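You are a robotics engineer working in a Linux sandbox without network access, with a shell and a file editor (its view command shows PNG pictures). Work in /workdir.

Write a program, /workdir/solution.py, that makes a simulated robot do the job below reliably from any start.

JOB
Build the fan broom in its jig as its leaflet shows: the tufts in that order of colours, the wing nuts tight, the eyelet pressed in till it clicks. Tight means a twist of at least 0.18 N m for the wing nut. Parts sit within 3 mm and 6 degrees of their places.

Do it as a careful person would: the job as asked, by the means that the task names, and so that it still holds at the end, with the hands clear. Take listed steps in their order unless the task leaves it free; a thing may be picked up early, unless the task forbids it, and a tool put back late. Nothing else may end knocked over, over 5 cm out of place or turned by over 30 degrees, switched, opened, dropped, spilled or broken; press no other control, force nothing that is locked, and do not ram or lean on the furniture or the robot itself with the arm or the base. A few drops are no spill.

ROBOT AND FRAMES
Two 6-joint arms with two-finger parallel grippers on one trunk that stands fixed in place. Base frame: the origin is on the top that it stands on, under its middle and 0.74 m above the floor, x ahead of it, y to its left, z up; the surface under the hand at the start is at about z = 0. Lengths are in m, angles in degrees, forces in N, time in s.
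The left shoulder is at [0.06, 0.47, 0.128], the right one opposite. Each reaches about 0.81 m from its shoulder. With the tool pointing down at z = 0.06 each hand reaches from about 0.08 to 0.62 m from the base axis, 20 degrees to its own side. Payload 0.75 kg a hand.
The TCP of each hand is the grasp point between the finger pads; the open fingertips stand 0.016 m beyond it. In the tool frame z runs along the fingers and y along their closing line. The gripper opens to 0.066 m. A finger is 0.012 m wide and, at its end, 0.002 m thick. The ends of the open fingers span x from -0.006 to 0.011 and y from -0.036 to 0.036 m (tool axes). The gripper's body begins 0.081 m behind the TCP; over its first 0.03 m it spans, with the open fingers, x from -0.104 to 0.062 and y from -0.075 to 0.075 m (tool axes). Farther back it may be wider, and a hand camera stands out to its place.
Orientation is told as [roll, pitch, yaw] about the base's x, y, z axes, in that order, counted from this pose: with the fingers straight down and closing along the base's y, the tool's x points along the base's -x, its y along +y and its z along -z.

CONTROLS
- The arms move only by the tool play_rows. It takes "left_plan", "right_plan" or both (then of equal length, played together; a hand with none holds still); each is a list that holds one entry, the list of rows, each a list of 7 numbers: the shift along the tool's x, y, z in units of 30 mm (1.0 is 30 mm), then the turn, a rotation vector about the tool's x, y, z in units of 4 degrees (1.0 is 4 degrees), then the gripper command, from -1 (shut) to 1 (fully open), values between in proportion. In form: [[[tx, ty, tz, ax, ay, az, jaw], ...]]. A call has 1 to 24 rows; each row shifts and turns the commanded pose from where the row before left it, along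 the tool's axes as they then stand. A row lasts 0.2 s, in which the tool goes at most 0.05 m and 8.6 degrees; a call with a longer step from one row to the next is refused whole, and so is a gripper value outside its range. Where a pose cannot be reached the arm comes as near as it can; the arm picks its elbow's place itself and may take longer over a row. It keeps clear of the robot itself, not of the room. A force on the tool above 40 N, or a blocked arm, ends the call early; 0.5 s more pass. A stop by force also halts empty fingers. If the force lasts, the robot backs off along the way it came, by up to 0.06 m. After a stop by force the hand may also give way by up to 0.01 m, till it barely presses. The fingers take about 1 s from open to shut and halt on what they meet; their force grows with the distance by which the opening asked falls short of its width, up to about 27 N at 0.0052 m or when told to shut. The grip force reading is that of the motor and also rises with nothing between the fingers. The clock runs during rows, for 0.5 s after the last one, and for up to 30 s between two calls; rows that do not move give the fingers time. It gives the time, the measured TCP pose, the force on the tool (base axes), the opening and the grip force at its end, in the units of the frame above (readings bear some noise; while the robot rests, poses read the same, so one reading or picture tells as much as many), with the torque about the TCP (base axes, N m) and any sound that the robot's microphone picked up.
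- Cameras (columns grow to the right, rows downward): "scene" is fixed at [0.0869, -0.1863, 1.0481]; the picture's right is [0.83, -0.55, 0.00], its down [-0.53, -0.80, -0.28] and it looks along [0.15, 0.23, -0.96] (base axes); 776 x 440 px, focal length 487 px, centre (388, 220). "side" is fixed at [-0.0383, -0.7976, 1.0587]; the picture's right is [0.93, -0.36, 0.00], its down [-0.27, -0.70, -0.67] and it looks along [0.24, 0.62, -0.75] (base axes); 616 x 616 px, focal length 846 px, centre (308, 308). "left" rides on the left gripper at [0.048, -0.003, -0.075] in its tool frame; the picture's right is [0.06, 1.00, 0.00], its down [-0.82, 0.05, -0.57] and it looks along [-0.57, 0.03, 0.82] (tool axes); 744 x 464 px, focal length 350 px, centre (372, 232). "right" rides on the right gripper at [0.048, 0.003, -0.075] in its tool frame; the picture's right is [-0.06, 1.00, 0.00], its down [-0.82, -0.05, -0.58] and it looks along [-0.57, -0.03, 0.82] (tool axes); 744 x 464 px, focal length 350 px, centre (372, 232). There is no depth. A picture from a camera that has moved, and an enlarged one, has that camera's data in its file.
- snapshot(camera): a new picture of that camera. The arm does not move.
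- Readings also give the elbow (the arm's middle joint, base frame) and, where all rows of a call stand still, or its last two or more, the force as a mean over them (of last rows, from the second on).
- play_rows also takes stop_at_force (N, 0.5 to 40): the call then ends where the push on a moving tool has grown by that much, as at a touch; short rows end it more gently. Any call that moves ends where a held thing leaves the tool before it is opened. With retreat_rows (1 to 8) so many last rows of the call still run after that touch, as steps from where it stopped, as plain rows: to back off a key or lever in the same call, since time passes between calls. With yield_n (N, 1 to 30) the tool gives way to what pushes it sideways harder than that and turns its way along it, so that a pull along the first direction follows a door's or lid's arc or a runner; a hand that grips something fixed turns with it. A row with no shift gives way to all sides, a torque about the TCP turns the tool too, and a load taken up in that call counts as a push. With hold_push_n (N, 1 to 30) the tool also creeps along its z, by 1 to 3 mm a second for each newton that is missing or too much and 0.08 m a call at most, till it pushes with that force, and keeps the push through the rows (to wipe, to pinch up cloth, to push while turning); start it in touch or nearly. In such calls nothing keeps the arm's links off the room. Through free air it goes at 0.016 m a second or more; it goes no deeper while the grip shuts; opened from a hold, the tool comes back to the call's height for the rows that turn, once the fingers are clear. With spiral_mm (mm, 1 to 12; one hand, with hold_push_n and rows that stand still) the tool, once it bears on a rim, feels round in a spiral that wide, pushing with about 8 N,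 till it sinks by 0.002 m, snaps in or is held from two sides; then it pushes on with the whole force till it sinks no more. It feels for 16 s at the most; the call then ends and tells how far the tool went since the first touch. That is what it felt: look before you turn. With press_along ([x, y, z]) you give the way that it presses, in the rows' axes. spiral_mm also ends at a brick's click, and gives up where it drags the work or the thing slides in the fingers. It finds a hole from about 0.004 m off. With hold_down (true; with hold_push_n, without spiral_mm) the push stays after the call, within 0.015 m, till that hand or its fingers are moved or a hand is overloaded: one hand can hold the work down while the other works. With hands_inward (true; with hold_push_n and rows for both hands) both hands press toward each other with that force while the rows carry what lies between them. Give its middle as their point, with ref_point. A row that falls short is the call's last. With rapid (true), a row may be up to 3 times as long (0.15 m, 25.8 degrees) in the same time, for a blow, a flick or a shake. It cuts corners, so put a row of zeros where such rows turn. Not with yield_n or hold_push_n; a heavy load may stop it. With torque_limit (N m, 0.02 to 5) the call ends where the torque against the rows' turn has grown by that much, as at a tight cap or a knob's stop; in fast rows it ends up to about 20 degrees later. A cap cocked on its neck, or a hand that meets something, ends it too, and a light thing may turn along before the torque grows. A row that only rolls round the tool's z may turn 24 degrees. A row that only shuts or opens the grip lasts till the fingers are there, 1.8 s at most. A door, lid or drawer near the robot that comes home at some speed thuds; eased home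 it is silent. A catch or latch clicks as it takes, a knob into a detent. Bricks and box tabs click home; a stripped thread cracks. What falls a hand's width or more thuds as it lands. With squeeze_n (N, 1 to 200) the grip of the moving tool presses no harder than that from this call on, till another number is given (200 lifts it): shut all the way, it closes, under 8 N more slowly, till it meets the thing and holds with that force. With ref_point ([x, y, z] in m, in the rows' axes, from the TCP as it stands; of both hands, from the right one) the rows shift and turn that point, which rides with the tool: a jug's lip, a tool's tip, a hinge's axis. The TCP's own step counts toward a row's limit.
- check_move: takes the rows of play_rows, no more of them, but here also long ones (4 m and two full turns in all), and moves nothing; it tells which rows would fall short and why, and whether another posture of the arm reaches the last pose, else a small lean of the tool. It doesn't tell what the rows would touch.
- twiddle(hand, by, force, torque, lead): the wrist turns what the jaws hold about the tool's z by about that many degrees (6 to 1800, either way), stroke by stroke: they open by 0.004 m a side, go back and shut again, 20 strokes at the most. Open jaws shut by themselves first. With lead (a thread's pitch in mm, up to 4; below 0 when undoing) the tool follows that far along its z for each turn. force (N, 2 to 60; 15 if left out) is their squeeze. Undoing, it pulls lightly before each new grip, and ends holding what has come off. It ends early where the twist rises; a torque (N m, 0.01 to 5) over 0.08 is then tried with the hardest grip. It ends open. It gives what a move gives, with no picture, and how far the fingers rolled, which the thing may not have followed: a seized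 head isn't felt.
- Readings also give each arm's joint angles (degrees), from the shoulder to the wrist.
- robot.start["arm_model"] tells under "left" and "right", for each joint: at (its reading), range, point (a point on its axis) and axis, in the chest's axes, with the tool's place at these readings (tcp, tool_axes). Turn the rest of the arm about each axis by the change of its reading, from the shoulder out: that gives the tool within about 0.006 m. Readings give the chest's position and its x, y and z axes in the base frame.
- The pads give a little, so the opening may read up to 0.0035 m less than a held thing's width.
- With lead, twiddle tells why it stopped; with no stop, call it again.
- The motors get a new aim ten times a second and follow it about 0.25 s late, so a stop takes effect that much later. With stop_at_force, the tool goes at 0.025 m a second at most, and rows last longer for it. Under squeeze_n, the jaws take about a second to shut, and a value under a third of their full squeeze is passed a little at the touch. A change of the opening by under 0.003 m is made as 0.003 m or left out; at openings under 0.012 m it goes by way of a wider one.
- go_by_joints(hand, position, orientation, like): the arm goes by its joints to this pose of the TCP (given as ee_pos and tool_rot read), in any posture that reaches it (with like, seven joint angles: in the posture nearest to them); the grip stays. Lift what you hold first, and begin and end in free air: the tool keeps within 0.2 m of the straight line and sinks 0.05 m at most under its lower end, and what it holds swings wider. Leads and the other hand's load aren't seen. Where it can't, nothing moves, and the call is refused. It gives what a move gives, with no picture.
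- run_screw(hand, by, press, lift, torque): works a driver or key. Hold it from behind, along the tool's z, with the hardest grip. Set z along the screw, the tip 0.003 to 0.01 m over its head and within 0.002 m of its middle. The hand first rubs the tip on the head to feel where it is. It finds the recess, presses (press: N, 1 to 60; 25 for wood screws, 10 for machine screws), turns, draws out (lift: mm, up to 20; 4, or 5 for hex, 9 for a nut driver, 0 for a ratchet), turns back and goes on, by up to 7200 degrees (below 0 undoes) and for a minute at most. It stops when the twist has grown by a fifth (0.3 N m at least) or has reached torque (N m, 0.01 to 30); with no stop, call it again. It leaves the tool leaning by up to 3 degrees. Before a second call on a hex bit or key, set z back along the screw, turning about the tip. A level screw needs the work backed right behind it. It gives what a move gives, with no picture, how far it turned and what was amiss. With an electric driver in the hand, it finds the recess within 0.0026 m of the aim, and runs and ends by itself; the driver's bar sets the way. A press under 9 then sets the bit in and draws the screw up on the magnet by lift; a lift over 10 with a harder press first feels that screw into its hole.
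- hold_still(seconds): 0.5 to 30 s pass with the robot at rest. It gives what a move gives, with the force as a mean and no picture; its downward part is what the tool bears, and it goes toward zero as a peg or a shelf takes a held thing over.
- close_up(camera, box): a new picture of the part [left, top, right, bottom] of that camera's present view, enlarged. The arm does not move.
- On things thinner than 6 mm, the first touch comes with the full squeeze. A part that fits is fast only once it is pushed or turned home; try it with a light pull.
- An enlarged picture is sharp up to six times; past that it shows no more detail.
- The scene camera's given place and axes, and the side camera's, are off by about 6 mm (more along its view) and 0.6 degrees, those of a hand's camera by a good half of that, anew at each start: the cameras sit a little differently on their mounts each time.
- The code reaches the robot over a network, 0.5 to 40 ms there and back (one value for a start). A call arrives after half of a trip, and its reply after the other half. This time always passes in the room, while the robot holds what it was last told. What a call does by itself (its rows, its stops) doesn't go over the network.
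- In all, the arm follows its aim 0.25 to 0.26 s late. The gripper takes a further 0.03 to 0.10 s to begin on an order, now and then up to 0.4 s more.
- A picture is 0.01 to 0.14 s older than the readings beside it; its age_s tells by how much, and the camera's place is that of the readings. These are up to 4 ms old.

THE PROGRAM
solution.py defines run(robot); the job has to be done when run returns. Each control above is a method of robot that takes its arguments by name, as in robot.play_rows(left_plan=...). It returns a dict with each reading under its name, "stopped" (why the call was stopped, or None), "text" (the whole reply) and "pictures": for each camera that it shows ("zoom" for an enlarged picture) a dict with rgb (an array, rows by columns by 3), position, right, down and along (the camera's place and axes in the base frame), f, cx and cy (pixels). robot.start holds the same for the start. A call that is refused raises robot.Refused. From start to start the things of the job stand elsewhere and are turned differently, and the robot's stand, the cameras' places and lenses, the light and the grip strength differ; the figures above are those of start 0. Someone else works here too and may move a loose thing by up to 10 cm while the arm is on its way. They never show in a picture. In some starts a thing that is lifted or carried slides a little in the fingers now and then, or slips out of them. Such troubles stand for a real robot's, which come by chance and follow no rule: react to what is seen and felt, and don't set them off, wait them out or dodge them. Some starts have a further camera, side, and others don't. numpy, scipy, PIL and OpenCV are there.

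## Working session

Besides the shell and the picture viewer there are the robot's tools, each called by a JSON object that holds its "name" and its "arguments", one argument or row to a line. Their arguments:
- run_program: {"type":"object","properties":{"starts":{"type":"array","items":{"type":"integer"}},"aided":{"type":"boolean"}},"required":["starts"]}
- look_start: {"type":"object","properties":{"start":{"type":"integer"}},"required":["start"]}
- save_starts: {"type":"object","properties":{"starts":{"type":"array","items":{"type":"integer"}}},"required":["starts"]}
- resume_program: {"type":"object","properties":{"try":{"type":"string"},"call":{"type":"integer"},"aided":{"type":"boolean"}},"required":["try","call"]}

Start 0 reads:
t: 0.0
left_ee_pos: [0.3246, 0.264, 0.2516]
left_tool_rot: [0.5, 0.5, -0.1]
left_contact_force: [0.2, 0.6, 0.5]
left_ft_torque: [0.03, 0.04, -0.01]
left_gripper_width: 0.066
left_finger_force: 0.0
left_joint angles: [38.0, -3.9, 0.0, 90.1, -0.1, 94.6, 37.8]
left_elbow: [0.0911, 0.446, 0.431]
right_ee_pos: [0.3421, -0.0877, 0.2241]
right_tool_rot: [-0.7, 0.6, 0.1]
right_contact_force: [0.7, -0.2, 0.3]
right_ft_torque: [-0.02, 0.04, -0.02]
right_gripper_width: 0.066
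right_finger_force: 0.0
right_joint angles: [53.6, 25.4, 0.0, 54.9, 0.0, 100.6, 53.4]
right_elbow: [0.1681, -0.323, 0.3731]
chest position: [0.0, 0.0001, 0.1281]
chest axes: [[1.0, 0.0, 0.0], [0.0, 1.0, 0.0], [0.0, 0.0, 1.0]]
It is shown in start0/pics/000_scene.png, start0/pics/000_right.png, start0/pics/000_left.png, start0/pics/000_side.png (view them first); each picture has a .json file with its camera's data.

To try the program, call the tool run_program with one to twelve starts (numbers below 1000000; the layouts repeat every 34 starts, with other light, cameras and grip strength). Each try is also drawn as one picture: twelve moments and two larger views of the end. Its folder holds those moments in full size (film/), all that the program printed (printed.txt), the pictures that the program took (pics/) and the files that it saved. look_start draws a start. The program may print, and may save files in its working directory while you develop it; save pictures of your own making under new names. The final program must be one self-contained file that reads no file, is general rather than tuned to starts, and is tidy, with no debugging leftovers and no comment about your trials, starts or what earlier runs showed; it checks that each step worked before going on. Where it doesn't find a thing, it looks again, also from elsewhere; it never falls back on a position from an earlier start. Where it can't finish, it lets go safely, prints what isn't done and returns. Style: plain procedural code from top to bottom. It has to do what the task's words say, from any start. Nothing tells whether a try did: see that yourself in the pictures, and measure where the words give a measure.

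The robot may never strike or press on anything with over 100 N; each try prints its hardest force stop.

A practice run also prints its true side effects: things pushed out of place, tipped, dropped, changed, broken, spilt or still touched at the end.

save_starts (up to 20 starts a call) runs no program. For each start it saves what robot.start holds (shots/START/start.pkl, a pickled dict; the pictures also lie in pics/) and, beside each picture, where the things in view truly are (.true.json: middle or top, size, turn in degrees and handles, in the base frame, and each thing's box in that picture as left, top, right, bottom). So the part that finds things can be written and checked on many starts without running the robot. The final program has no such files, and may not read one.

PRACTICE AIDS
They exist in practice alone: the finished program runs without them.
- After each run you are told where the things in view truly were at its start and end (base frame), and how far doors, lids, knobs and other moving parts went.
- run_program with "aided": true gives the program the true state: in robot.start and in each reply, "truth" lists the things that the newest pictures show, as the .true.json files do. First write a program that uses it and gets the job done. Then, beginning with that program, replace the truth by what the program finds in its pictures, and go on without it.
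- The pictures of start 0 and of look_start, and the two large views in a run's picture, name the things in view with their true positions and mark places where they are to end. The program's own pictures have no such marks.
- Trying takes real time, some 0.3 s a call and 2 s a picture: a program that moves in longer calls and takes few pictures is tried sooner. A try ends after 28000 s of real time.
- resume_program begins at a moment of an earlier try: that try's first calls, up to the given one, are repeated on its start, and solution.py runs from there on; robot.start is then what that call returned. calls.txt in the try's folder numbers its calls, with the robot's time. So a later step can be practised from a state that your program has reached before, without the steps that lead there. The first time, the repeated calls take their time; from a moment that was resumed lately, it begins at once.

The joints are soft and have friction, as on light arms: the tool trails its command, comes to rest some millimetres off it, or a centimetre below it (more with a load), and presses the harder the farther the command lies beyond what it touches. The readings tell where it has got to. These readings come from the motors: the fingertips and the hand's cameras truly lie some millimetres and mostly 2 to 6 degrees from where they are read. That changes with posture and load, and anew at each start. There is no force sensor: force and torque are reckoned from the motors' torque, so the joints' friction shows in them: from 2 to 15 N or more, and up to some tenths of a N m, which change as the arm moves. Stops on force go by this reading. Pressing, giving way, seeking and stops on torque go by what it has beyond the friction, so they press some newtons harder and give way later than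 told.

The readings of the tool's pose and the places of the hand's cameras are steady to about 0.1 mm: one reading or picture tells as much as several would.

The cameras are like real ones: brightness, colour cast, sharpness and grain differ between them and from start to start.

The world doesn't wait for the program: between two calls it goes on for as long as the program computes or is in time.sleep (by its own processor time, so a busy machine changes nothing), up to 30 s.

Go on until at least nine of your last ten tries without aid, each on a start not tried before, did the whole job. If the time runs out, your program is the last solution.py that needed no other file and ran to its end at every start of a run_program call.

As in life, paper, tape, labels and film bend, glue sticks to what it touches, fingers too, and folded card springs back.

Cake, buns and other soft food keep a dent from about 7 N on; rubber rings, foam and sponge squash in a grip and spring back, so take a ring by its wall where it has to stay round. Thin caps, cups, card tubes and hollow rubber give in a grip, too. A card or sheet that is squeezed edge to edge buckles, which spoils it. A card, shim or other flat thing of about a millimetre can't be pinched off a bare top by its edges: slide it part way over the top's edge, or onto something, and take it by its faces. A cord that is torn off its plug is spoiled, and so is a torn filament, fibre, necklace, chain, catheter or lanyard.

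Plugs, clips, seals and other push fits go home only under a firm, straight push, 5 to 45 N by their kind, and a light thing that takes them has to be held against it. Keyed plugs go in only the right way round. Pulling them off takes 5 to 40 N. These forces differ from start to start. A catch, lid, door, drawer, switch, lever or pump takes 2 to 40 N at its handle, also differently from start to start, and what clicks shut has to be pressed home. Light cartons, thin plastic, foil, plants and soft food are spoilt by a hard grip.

```bash
cd /workdir; ls -laR . | head -60; cat start0/pics/*.json; nproc; free -g; python3 -V
```

```text
.:
total 16
drwxr-xr-x  4 agent agent 4096 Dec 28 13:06 .
drwxr-xr-x 22 root  root  4096 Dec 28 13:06 ..
drwxr-xr-x  2 agent agent 4096 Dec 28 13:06 pics
drwxr-xr-x  3 agent agent 4096 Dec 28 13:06 start0

./pics:
total 8
drwxr-xr-x 2 agent agent 4096 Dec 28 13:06 .
drwxr-xr-x 4 agent agent 4096 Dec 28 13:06 ..

./start0:
total 12
drwxr-xr-x 3 agent agent 4096 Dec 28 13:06 .
drwxr-xr-x 4 agent agent 4096 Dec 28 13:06 ..
drwxr-xr-x 2 agent agent 4096 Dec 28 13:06 pics

./start0/pics:
total 1964
drwxr-xr-x 2 agent agent   4096 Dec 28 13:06 .
drwxr-xr-x 3 agent agent   4096 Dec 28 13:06 ..
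-rw-r--r-- 1 agent agent    198 Jan  1  1970 000_left.json
-rw-r--r-- 1 agent agent 473544 Jan  1  1970 000_left.png
-rw-r--r-- 1 agent agent    198 Jan  1  1970 000_right.json
-rw-r--r-- 1 agent agent 444728 Jan  1  1970 000_right.png
-rw-r--r-- 1 agent agent    198 Jan  1  1970 000_scene.json
-rw-r--r-- 1 agent agent 501137 Jan  1  1970 000_scene.png
-rw-r--r-- 1 agent agent    200 Jan  1  1970 000_side.json
-rw-r--r-- 1 agent agent 560953 Jan  1  1970 000_side.png
{"position": [0.2781, 0.2599, 0.3267], "right": [-0.0579, 0.9982, 0.0097], "down": [0.8219, 0.0422, 0.5681], "along": [0.5667, 0.0408, -0.8229], "f": 350.0, "cx": 372.0, "cy": 232.0, "age_s": 0.044}{"position": [0.2945, -0.084, 0.2996], "right": [0.0576, 0.9983, -0.0132], "down": [0.8222, -0.04, 0.5678], "along": [0.5663, -0.0436, -0.8231], "f": 350.0, "cx": 372.0, "cy": 232.0, "age_s": 0.018}{"position": [0.0869, -0.1863, 1.0481], "right": [0.8339, -0.5519, 0.0], "down": [-0.5304, -0.8014, -0.2764], "along": [0.1525, 0.2305, -0.961], "f": 487.1, "cx": 388.0, "cy": 220.0, "age_s": 0.041}{"position": [-0.0383, -0.7976, 1.0587], "right": [0.9338, -0.3579, 0.0], "down": [-0.2668, -0.6959, -0.6667], "along": [0.2386, 0.6226, -0.7453], "f": 846.2, "cx": 308.0, "cy": 308.0, "age_s": 0.045}2
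               total        used        free      shared  buff/cache   available
Mem:               3           0           3           0           0           3
Swap:              0           0           0
Python 3.13.15
```

View /workdir/start0/pics/000_scene.png

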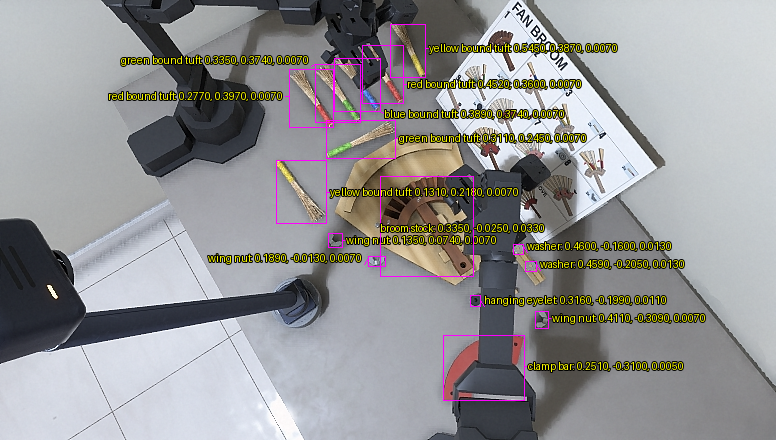

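View /workdir/start0/pics/000_right.png

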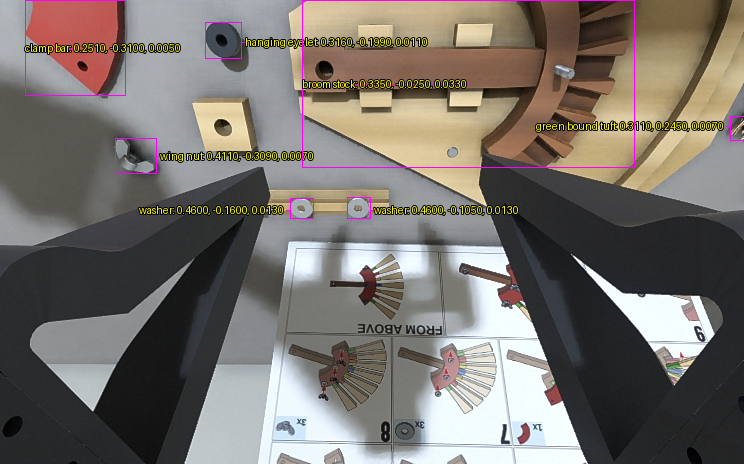

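View /workdir/start0/pics/000_left.png

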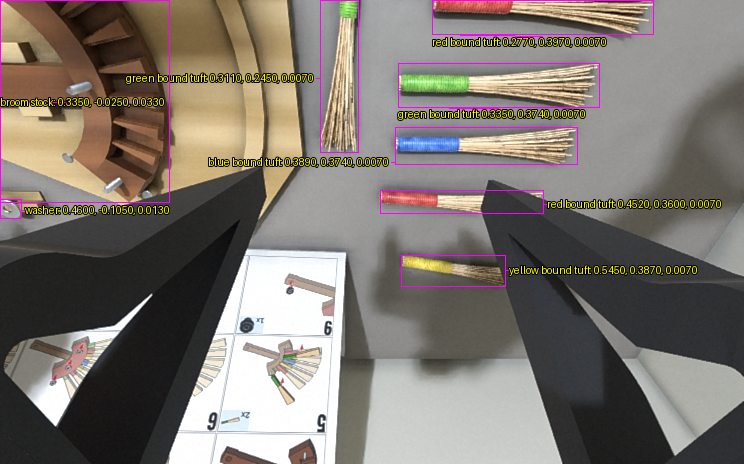

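View /workdir/start0/pics/000_side.png

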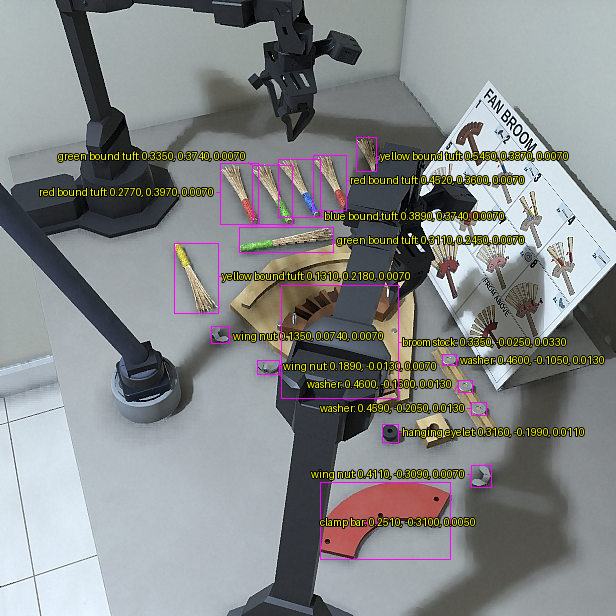

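{"name": "save_starts", "arguments": {
  "starts": [0,1,2,3,4,5,6,7,8,9,10,11,12,13,14,15,16,17,18,19]
}}

```text
shots/0: start.pkl, pics/000_scene.true.json, pics/000_right.true.json, pics/000_left.true.json, pics/000_side.true.json
shots/1: start.pkl, pics/000_scene.true.json, pics/000_right.true.json, pics/000_left.true.json, pics/000_side.true.json
shots/2: start.pkl, pics/000_scene.true.json, pics/000_right.true.json, pics/000_left.true.json, pics/000_side.true.json
shots/3: start.pkl, pics/000_scene.true.json, pics/000_right.true.json, pics/000_left.true.json, pics/000_side.true.json
shots/4: start.pkl, pics/000_scene.true.json, pics/000_right.true.json, pics/000_left.true.json, pics/000_side.true.json
shots/5: start.pkl, pics/000_scene.true.json, pics/000_right.true.json, pics/000_left.true.json, pics/000_side.true.json
shots/6: start.pkl, pics/000_scene.true.json, pics/000_right.true.json, pics/000_left.true.json, pics/000_side.true.json
shots/7: start.pkl, pics/000_scene.true.json, pics/000_right.true.json, pics/000_left.true.json, pics/000_side.true.json
shots/8: start.pkl, pics/000_scene.true.json, pics/000_right.true.json, pics/000_left.true.json, pics/000_side.true.json
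shots/9: start.pkl, pics/000_scene.true.json, pics/000_right.true.json, pics/000_left.true.json, pics/000_side.true.json
shots/10: start.pkl, pics/000_scene.true.json, pics/000_right.true.json, pics/000_left.true.json, pics/000_side.true.json
shots/11: start.pkl, pics/000_scene.true.json, pics/000_right.true.json, pics/000_left.true.json, pics/000_side.true.json
shots/12: start.pkl, pics/000_scene.true.json, pics/000_right.true.json, pics/000_left.true.json, pics/000_side.true.json
shots/13: start.pkl, pics/000_scene.true.json, pics/000_right.true.json, pics/000_left.true.json, pics/000_side.true.json
shots/14: start.pkl, pics/000_scene.true.json, pics/000_right.true.json, pics/000_left.true.json, pics/000_side.true.json
shots/15: start.pkl, pics/000_scene.true.json, pics/000_right.true.json, pics/000_left.true.json, pics/000_side.true.json
shots/16: start.pkl, pics/000_scene.true.json, pics/000_right.true.json, pics/000_left.true.json, pics/000_side.true.json
shots/17: start.pkl, pics/000_scene.true.json, pics/000_right.true.json, pics/000_left.true.json, pics/000_side.true.json
shots/18: start.pkl, pics/000_scene.true.json, pics/000_right.true.json, pics/000_left.true.json, pics/000_side.true.json
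shots/19: start.pkl, pics/000_scene.true.json, pics/000_right.true.json, pics/000_left.true.json, pics/000_side.true.json
```

{"name": "look_start", "arguments": {
  "start": 1
}}

```text
t: 0.0
left_ee_pos: [0.2962, 0.1928, 0.2695]
left_tool_rot: [0.6, 0.6, -0.1]
left_contact_force: [0.5, 0.3, -0.2]
left_ft_torque: [0.0, 0.02, 0.0]
left_gripper_width: 0.066
left_finger_force: 0.1
left_joint angles: [49.5, 2.1, 0.0, 79.5, 0.1, 99.3, 49.4]
left_elbow: [0.1059, 0.416, 0.4258]
right_ee_pos: [0.3517, -0.0389, 0.2238]
right_tool_rot: [-0.8, 0.5, 0.2]
right_contact_force: [0.2, 0.7, 0.6]
right_ft_torque: [-0.05, 0.06, -0.03]
right_gripper_width: 0.066
right_finger_force: 0.1
right_joint angles: [55.9, 42.3, 0.0, 25.4, 0.0, 113.3, 55.7]
right_elbow: [0.1981, -0.266, 0.31]
chest position: [-0.0001, -0.0001, 0.1277]
chest axes: [[1.0, 0.0004, 0.0], [-0.0004, 1.0, 0.0], [0.0, 0.0, 1.0]]
pictures: runs/002_start1/pics/000_scene.png, runs/002_start1/pics/000_right.png, runs/002_start1/pics/000_left.png, runs/002_start1/pics/000_side.png
```

{"name": "save_starts", "arguments": {
  "starts": [20,21,22,23,24,25,26,27,28,29,30,31,32,33]
}}

```text
shots/20: start.pkl, pics/000_scene.true.json, pics/000_right.true.json, pics/000_left.true.json, pics/000_side.true.json
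shots/21: start.pkl, pics/000_scene.true.json, pics/000_right.true.json, pics/000_left.true.json, pics/000_side.true.json
shots/22: start.pkl, pics/000_scene.true.json, pics/000_right.true.json, pics/000_left.true.json, pics/000_side.true.json
shots/23: start.pkl, pics/000_scene.true.json, pics/000_right.true.json, pics/000_left.true.json, pics/000_side.true.json
shots/24: start.pkl, pics/000_scene.true.json, pics/000_right.true.json, pics/000_left.true.json, pics/000_side.true.json
shots/25: start.pkl, pics/000_scene.true.json, pics/000_right.true.json, pics/000_left.true.json, pics/000_side.true.json
shots/26: start.pkl, pics/000_scene.true.json, pics/000_right.true.json, pics/000_left.true.json, pics/000_side.true.json
shots/27: start.pkl, pics/000_scene.true.json, pics/000_right.true.json, pics/000_left.true.json, pics/000_side.true.json
shots/28: start.pkl, pics/000_scene.true.json, pics/000_right.true.json, pics/000_left.true.json, pics/000_side.true.json
shots/29: start.pkl, pics/000_scene.true.json, pics/000_right.true.json, pics/000_left.true.json, pics/000_side.true.json
shots/30: start.pkl, pics/000_scene.true.json, pics/000_right.true.json, pics/000_left.true.json, pics/000_side.true.json
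shots/31: start.pkl, pics/000_scene.true.json, pics/000_right.true.json, pics/000_left.true.json, pics/000_side.true.json
shots/32: start.pkl, pics/000_scene.true.json, pics/000_right.true.json, pics/000_left.true.json, pics/000_side.true.json
shots/33: start.pkl, pics/000_scene.true.json, pics/000_right.true.json, pics/000_left.true.json, pics/000_side.true.json
```

```bash
cd /workdir; ls shots/0 shots/0/pics; cat shots/0/pics/000_scene.true.json; echo; python3 -c "
import pickle
s=pickle.load(open('shots/0/start.pkl','rb'))
for k,v in s.items():
    if k=='pictures':
        for c,p in v.items(): print(c,{a:(b if a!='rgb' else b.shape) for a,b in p.items()})
    else: print(k,repr(v))
"; pip list 2>/dev/null
```

```text
shots/0:
pics
start.pkl

shots/0/pics:
000_left.json
000_left.png
000_left.true.json
000_right.json
000_right.png
000_right.true.json
000_scene.json
000_scene.png
000_scene.true.json
000_side.json
000_side.png
000_side.true.json
{"time_s": 0.0, "things": [{"name": "green bound tuft", "centre": [0.311, 0.245, 0.007], "size": [0.167, 0.036, 0.014], "yaw": 174.0, "tilt": 0, "foot_top_z": [0.0, 0.014], "box": [326, 120, 395, 158]}, {"name": "red bound tuft", "centre": [0.452, 0.36, 0.007], "size": [0.167, 0.036, 0.014], "yaw": -94.0, "tilt": 0, "foot_top_z": [0.0, 0.014], "box": [362, 45, 403, 103]}, {"name": "yellow bound tuft", "centre": [0.131, 0.218, 0.007], "size": [0.167, 0.036, 0.014], "yaw": 93.0, "tilt": 0, "foot_top_z": [0.0, 0.014], "box": [276, 160, 326, 223]}, {"name": "blue bound tuft", "centre": [0.389, 0.374, 0.007], "size": [0.167, 0.036, 0.014], "yaw": -90.0, "tilt": 0, "foot_top_z": [0.0, 0.014], "box": [334, 58, 380, 111]}, {"name": "yellow bound tuft", "centre": [0.545, 0.387, 0.007], "size": [0.167, 0.036, 0.014], "yaw": -101.0, "tilt":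 0, "foot_top_z": [0.0, 0.014], "box": [390, 24, 425, 77]}, {"name": "red bound tuft", "centre": [0.277, 0.397, 0.007], "size": [0.167, 0.036, 0.014], "yaw": -91.0, "tilt": 0, "foot_top_z": [0.0, 0.014], "box": [289, 69, 333, 127]}, {"name": "green bound tuft", "centre": [0.335, 0.374, 0.007], "size": [0.167, 0.036, 0.014], "yaw": -90.0, "tilt": 0, "foot_top_z": [0.0, 0.014], "box": [315, 64, 360, 122]}, {"name": "clamp bar", "centre": [0.251, -0.31, 0.005], "size": [0.086, 0.209, 0.009], "yaw": -88.0, "tilt": 0, "foot_top_z": [0.0, 0.009], "box": [443, 335, 524, 400]}, {"name": "washer", "centre": [0.46, -0.105, 0.013], "size": [0.022, 0.022, 0.002], "yaw": -90.0, "tilt": 0, "foot_top_z": [0.012, 0.015]}, {"name": "washer", "centre": [0.46, -0.16, 0.013], "size": [0.022, 0.022, 0.002], "yaw": -90.0, "tilt": 0, "foot_top_z": [0.012, 0.015], "box": [513, 244, 523, 254]}, {"name": "washer", "centre": [0.459, -0.205, 0.013], "size": [0.022, 0.022, 0.002], "yaw": -94.0, "tilt": 0, "foot_top_z": [0.012, 0.015], "box": [525, 261, 536, 271]}, {"name": "wing nut", "centre": [0.135, 0.074, 0.007], "size": [0.036, 0.014, 0.02], "yaw": 103.0, "tilt": 90, "foot_top_z": [0.0, 0.014], "box": [328, 233, 342, 247]}, {"name": "wing nut", "centre": [0.411, -0.309, 0.007], "size": [0.036, 0.014, 0.02], "yaw": -142.0, "tilt": 90, "foot_top_z": [0.0, 0.014], "box": [535, 311, 548, 328]}, {"name": "wing nut", "centre": [0.189, -0.013, 0.007], "size": [0.036, 0.014, 0.02], "yaw": 151.0, "tilt": 90, "foot_top_z": [0.0, 0.014], "box": [368, 256, 385, 266]}, {"name": "hanging eyelet", "centre": [0.316, -0.199, 0.011], "size": [0.023, 0.023, 0.021], "yaw": 12.0, "tilt": 0, "foot_top_z": [0.0, 0.021], "box": [470, 295, 480, 306]}, {"name": "broom stock", "centre": [0.335, -0.025, 0.033], "size": [0.23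, 0.21, 0.043], "yaw": -90.0, "tilt": 0, "foot_top_z": [0.012, 0.055], "box": [380, 176, 473, 276]}]}
stopped None
text 't: 0.0\nleft_ee_pos: [0.3246, 0.264, 0.2516]\nleft_tool_rot: [0.5, 0.5, -0.1]\nleft_contact_force: [0.2, 0.6, 0.5]\nleft_ft_torque: [0.03, 0.04, -0.01]\nleft_gripper_width: 0.066\nleft_finger_force: 0.0\nleft_joint angles: [38.0, -3.9, 0.0, 90.1, -0.1, 94.6, 37.8]\nleft_elbow: [0.0911, 0.446, 0.431]\nright_ee_pos: [0.3421, -0.0877, 0.2241]\nright_tool_rot: [-0.7, 0.6, 0.1]\nright_contact_force: [0.7, -0.2, 0.3]\nright_ft_torque: [-0.02, 0.04, -0.02]\nright_gripper_width: 0.066\nright_finger_force: 0.0\nright_joint angles: [53.6, 25.4, 0.0, 54.9, 0.0, 100.6, 53.4]\nright_elbow: [0.1681, -0.323, 0.3731]\nchest position: [0.0, 0.0001, 0.1281]\nchest axes: [[1.0, 0.0, 0.0], [0.0, 1.0, 0.0], [0.0, 0.0, 1.0]]'
t 0.0
left_ee_pos [0.3246, 0.264, 0.2516]
left_tool_rot [0.5, 0.5, -0.1]
left_contact_force [0.2, 0.6, 0.5]
left_ft_torque [0.03, 0.04, -0.01]
left_gripper_width 0.066
left_finger_force 0.0
left_joint angles [38.0, -3.9, 0.0, 90.1, -0.1, 94.6, 37.8]
left_elbow [0.0911, 0.446, 0.431]
right_ee_pos [0.3421, -0.0877, 0.2241]
right_tool_rot [-0.7, 0.6, 0.1]
right_contact_force [0.7, -0.2, 0.3]
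right_ft_torque [-0.02, 0.04, -0.02]
right_gripper_width 0.066
right_finger_force 0.0
right_joint angles [53.6, 25.4, 0.0, 54.9, 0.0, 100.6, 53.4]
right_elbow [0.1681, -0.323, 0.3731]
chest position [0.0, 0.0001, 0.1281]
chest axes [[1.0, 0.0, 0.0], [0.0, 1.0, 0.0], [0.0, 0.0, 1.0]]
scene {'position': array([ 0.0869, -0.1863,  1.0481]), 'right': array([ 0.8339, -0.5519,  0.    ]), 'down': array([-0.5304, -0.8014, -0.2764]), 'along': array([ 0.1525,  0.2305, -0.961 ]), 'f': 487.1, 'cx': 388.0, 'cy': 220.0, 'age_s': 0.041, 'rgb': (440, 776, 3)}
right {'position': array([ 0.2945, -0.084 ,  0.2996]), 'right': array([ 0.0576,  0.9983, -0.0132]), 'down': array([ 0.8222, -0.04  ,  0.5678]), 'along': array([ 0.5663, -0.0436, -0.8231]), 'f': 350.0, 'cx': 372.0, 'cy': 232.0, 'age_s': 0.018, 'rgb': (464, 744, 3)}
left {'position': array([0.2781, 0.2599, 0.3267]), 'right': array([-0.0579,  0.9982,  0.0097]), 'down': array([0.8219, 0.0422, 0.5681]), 'along': array([ 0.5667,  0.0408, -0.8229]), 'f': 350.0, 'cx': 372.0, 'cy': 232.0, 'age_s': 0.044, 'rgb': (464, 744, 3)}
side {'position': array([-0.0383, -0.7976,  1.0587]), 'right': array([ 0.9338, -0.3579,  0.    ]), 'down': array([-0.2668, -0.6959, -0.6667]), 'along': array([ 0.2386,  0.6226, -0.7453]), 'f': 846.2, 'cx': 308.0, 'cy': 308.0, 'age_s': 0.045, 'rgb': (616, 616, 3)}
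arm_model {'left': {'at': [37.96, -3.94, 0.0, 90.14, -0.05, 94.57, 37.83], 'range': [[-175.0, 175.0], [-104.0, 70.0], [0.0, 0.0], [2.0, 178.0], [-175.0, 175.0], [-105.0, 126.0], [-175.0, 175.0]], 'point': [[0.06, 0.47, -0.048], [0.06, 0.47, 0.0], [0.06, 0.47, 0.0], [0.0906, 0.4461, 0.3034], [0.2479, 0.3234, 0.3167], [0.3266, 0.262, 0.3233], [0.3256, 0.263, 0.2186]], 'axis': [[0.0, 0.0, -1.0], [0.6151, 0.7885, 0.0], [0.0, 0.0, 0.0], [0.6151, 0.7885, 0.0], [-0.7867, 0.6137, -0.0662], [0.615, 0.7885, 0.0009], [0.0102, -0.009, 0.9999]], 'slides': [False, False, False, False, False, False, False], 'tcp': [0.3247, 0.2638, 0.1236], 'tool_axes': [[-1.0, 0.0013, 0.0094], [0.0014, 1.0, 0.009], [-0.0094, 0.009, -0.9999]]}, 'right': {'at': [53.58, 25.41, 0.0, 54.93, 0.04, 100.61, 53.39], 'range': [[-175.0, 175.0], [-104.0, 70.0], [0.0, 0.0], [2.0, 178.0], [-175.0, 175.0], [-105.0, 126.0], [-175.0, 175.0]], 'point': [[0.06, -0.47, -0.048], [0.06, -0.47, 0.0], [0.06, -0.47, 0.0], [0.1684, -0.3232, 0.2455], [0.2854, -0.1645, 0.2791], [0.344, -0.0852, 0.2958], [0.3429, -0.0865, 0.1911]], 'axis': [[0.0, 0.0, 1.0], [-0.8046, 0.5938, 0.0], [0.0, 0.0, 0.0], [-0.8046, 0.5938, 0.0], [0.5853, 0.7932, 0.1679], [-0.8047, 0.5936, 0.0008], [-0.0104, -0.0128, -0.9999]], 'slides': [False, False, False, False, False, False, False], 'tcp': [0.342, -0.0877, 0.0961], 'tool_axes': [[-1.0, -0.0025, 0.0096], [-0.0026, 0.9999, -0.0128], [-0.0096, -0.0128, -0.9999]]}}
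```

```bash
cd /workdir; mkdir -p dev viz; cat > dev/mont.py <<'E'
import sys
from PIL import Image, ImageDraw
def mont(files,out,cols,scale=1.0,labels=None):
    ims=[Image.open(f).convert('RGB') if isinstance(f,str) else Image.fromarray(f) for f in files]
    w=int(max(i.width for i in ims)*scale);h=int(max(i.height for i in ims)*scale)
    rows=(len(ims)+cols-1)//cols
    M=Image.new('RGB',(w*cols,h*rows))
    for k,i in enumerate(ims):
        i=i.resize((int(i.width*scale),int(i.height*scale)),Image.LANCZOS)
        d=ImageDraw.Draw(i); d.text((3,3),labels[k] if labels else (files[k][-40:] if isinstance(files[k],str) else str(k)),fill=(255,0,255))
        M.paste(i,((k%cols)*w,(k//cols)*h))
    M.save(out)
if __name__=='__main__':
    mont(sys.argv[4:],sys.argv[1],int(sys.argv[2]),float(sys.argv[3]))
E
python3 dev/mont.py viz/a.png 2 1.0 shots/{1,2,3,4,5,6}/pics/000_scene.png
python3 dev/mont.py viz/b.png 2 1.0 shots/{7,8,9,10,11,12}/pics/000_scene.png
python3 -c "
import scipy,cv2,numpy,PIL;print(scipy.__version__,cv2.__version__,numpy.__version__,PIL.__version__)
import matplotlib"
for i in $(seq 0 33); do ls shots/$i/pics | grep -c side; done | tr '\n' ' '
```

```text
1.16.1 4.12.0 2.3.5 12.3.0
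3 3 3 3 3 3 3 3 3 3 3 3 3 3 3 3 3 3 3 3 3 3 3 3 3 3 3 3 3 3 3 3 3 3 Traceback (most recent call last):
  File "<string>", line 3, in <module>
    import matplotlib
ModuleNotFoundError: No module named 'matplotlib'
```

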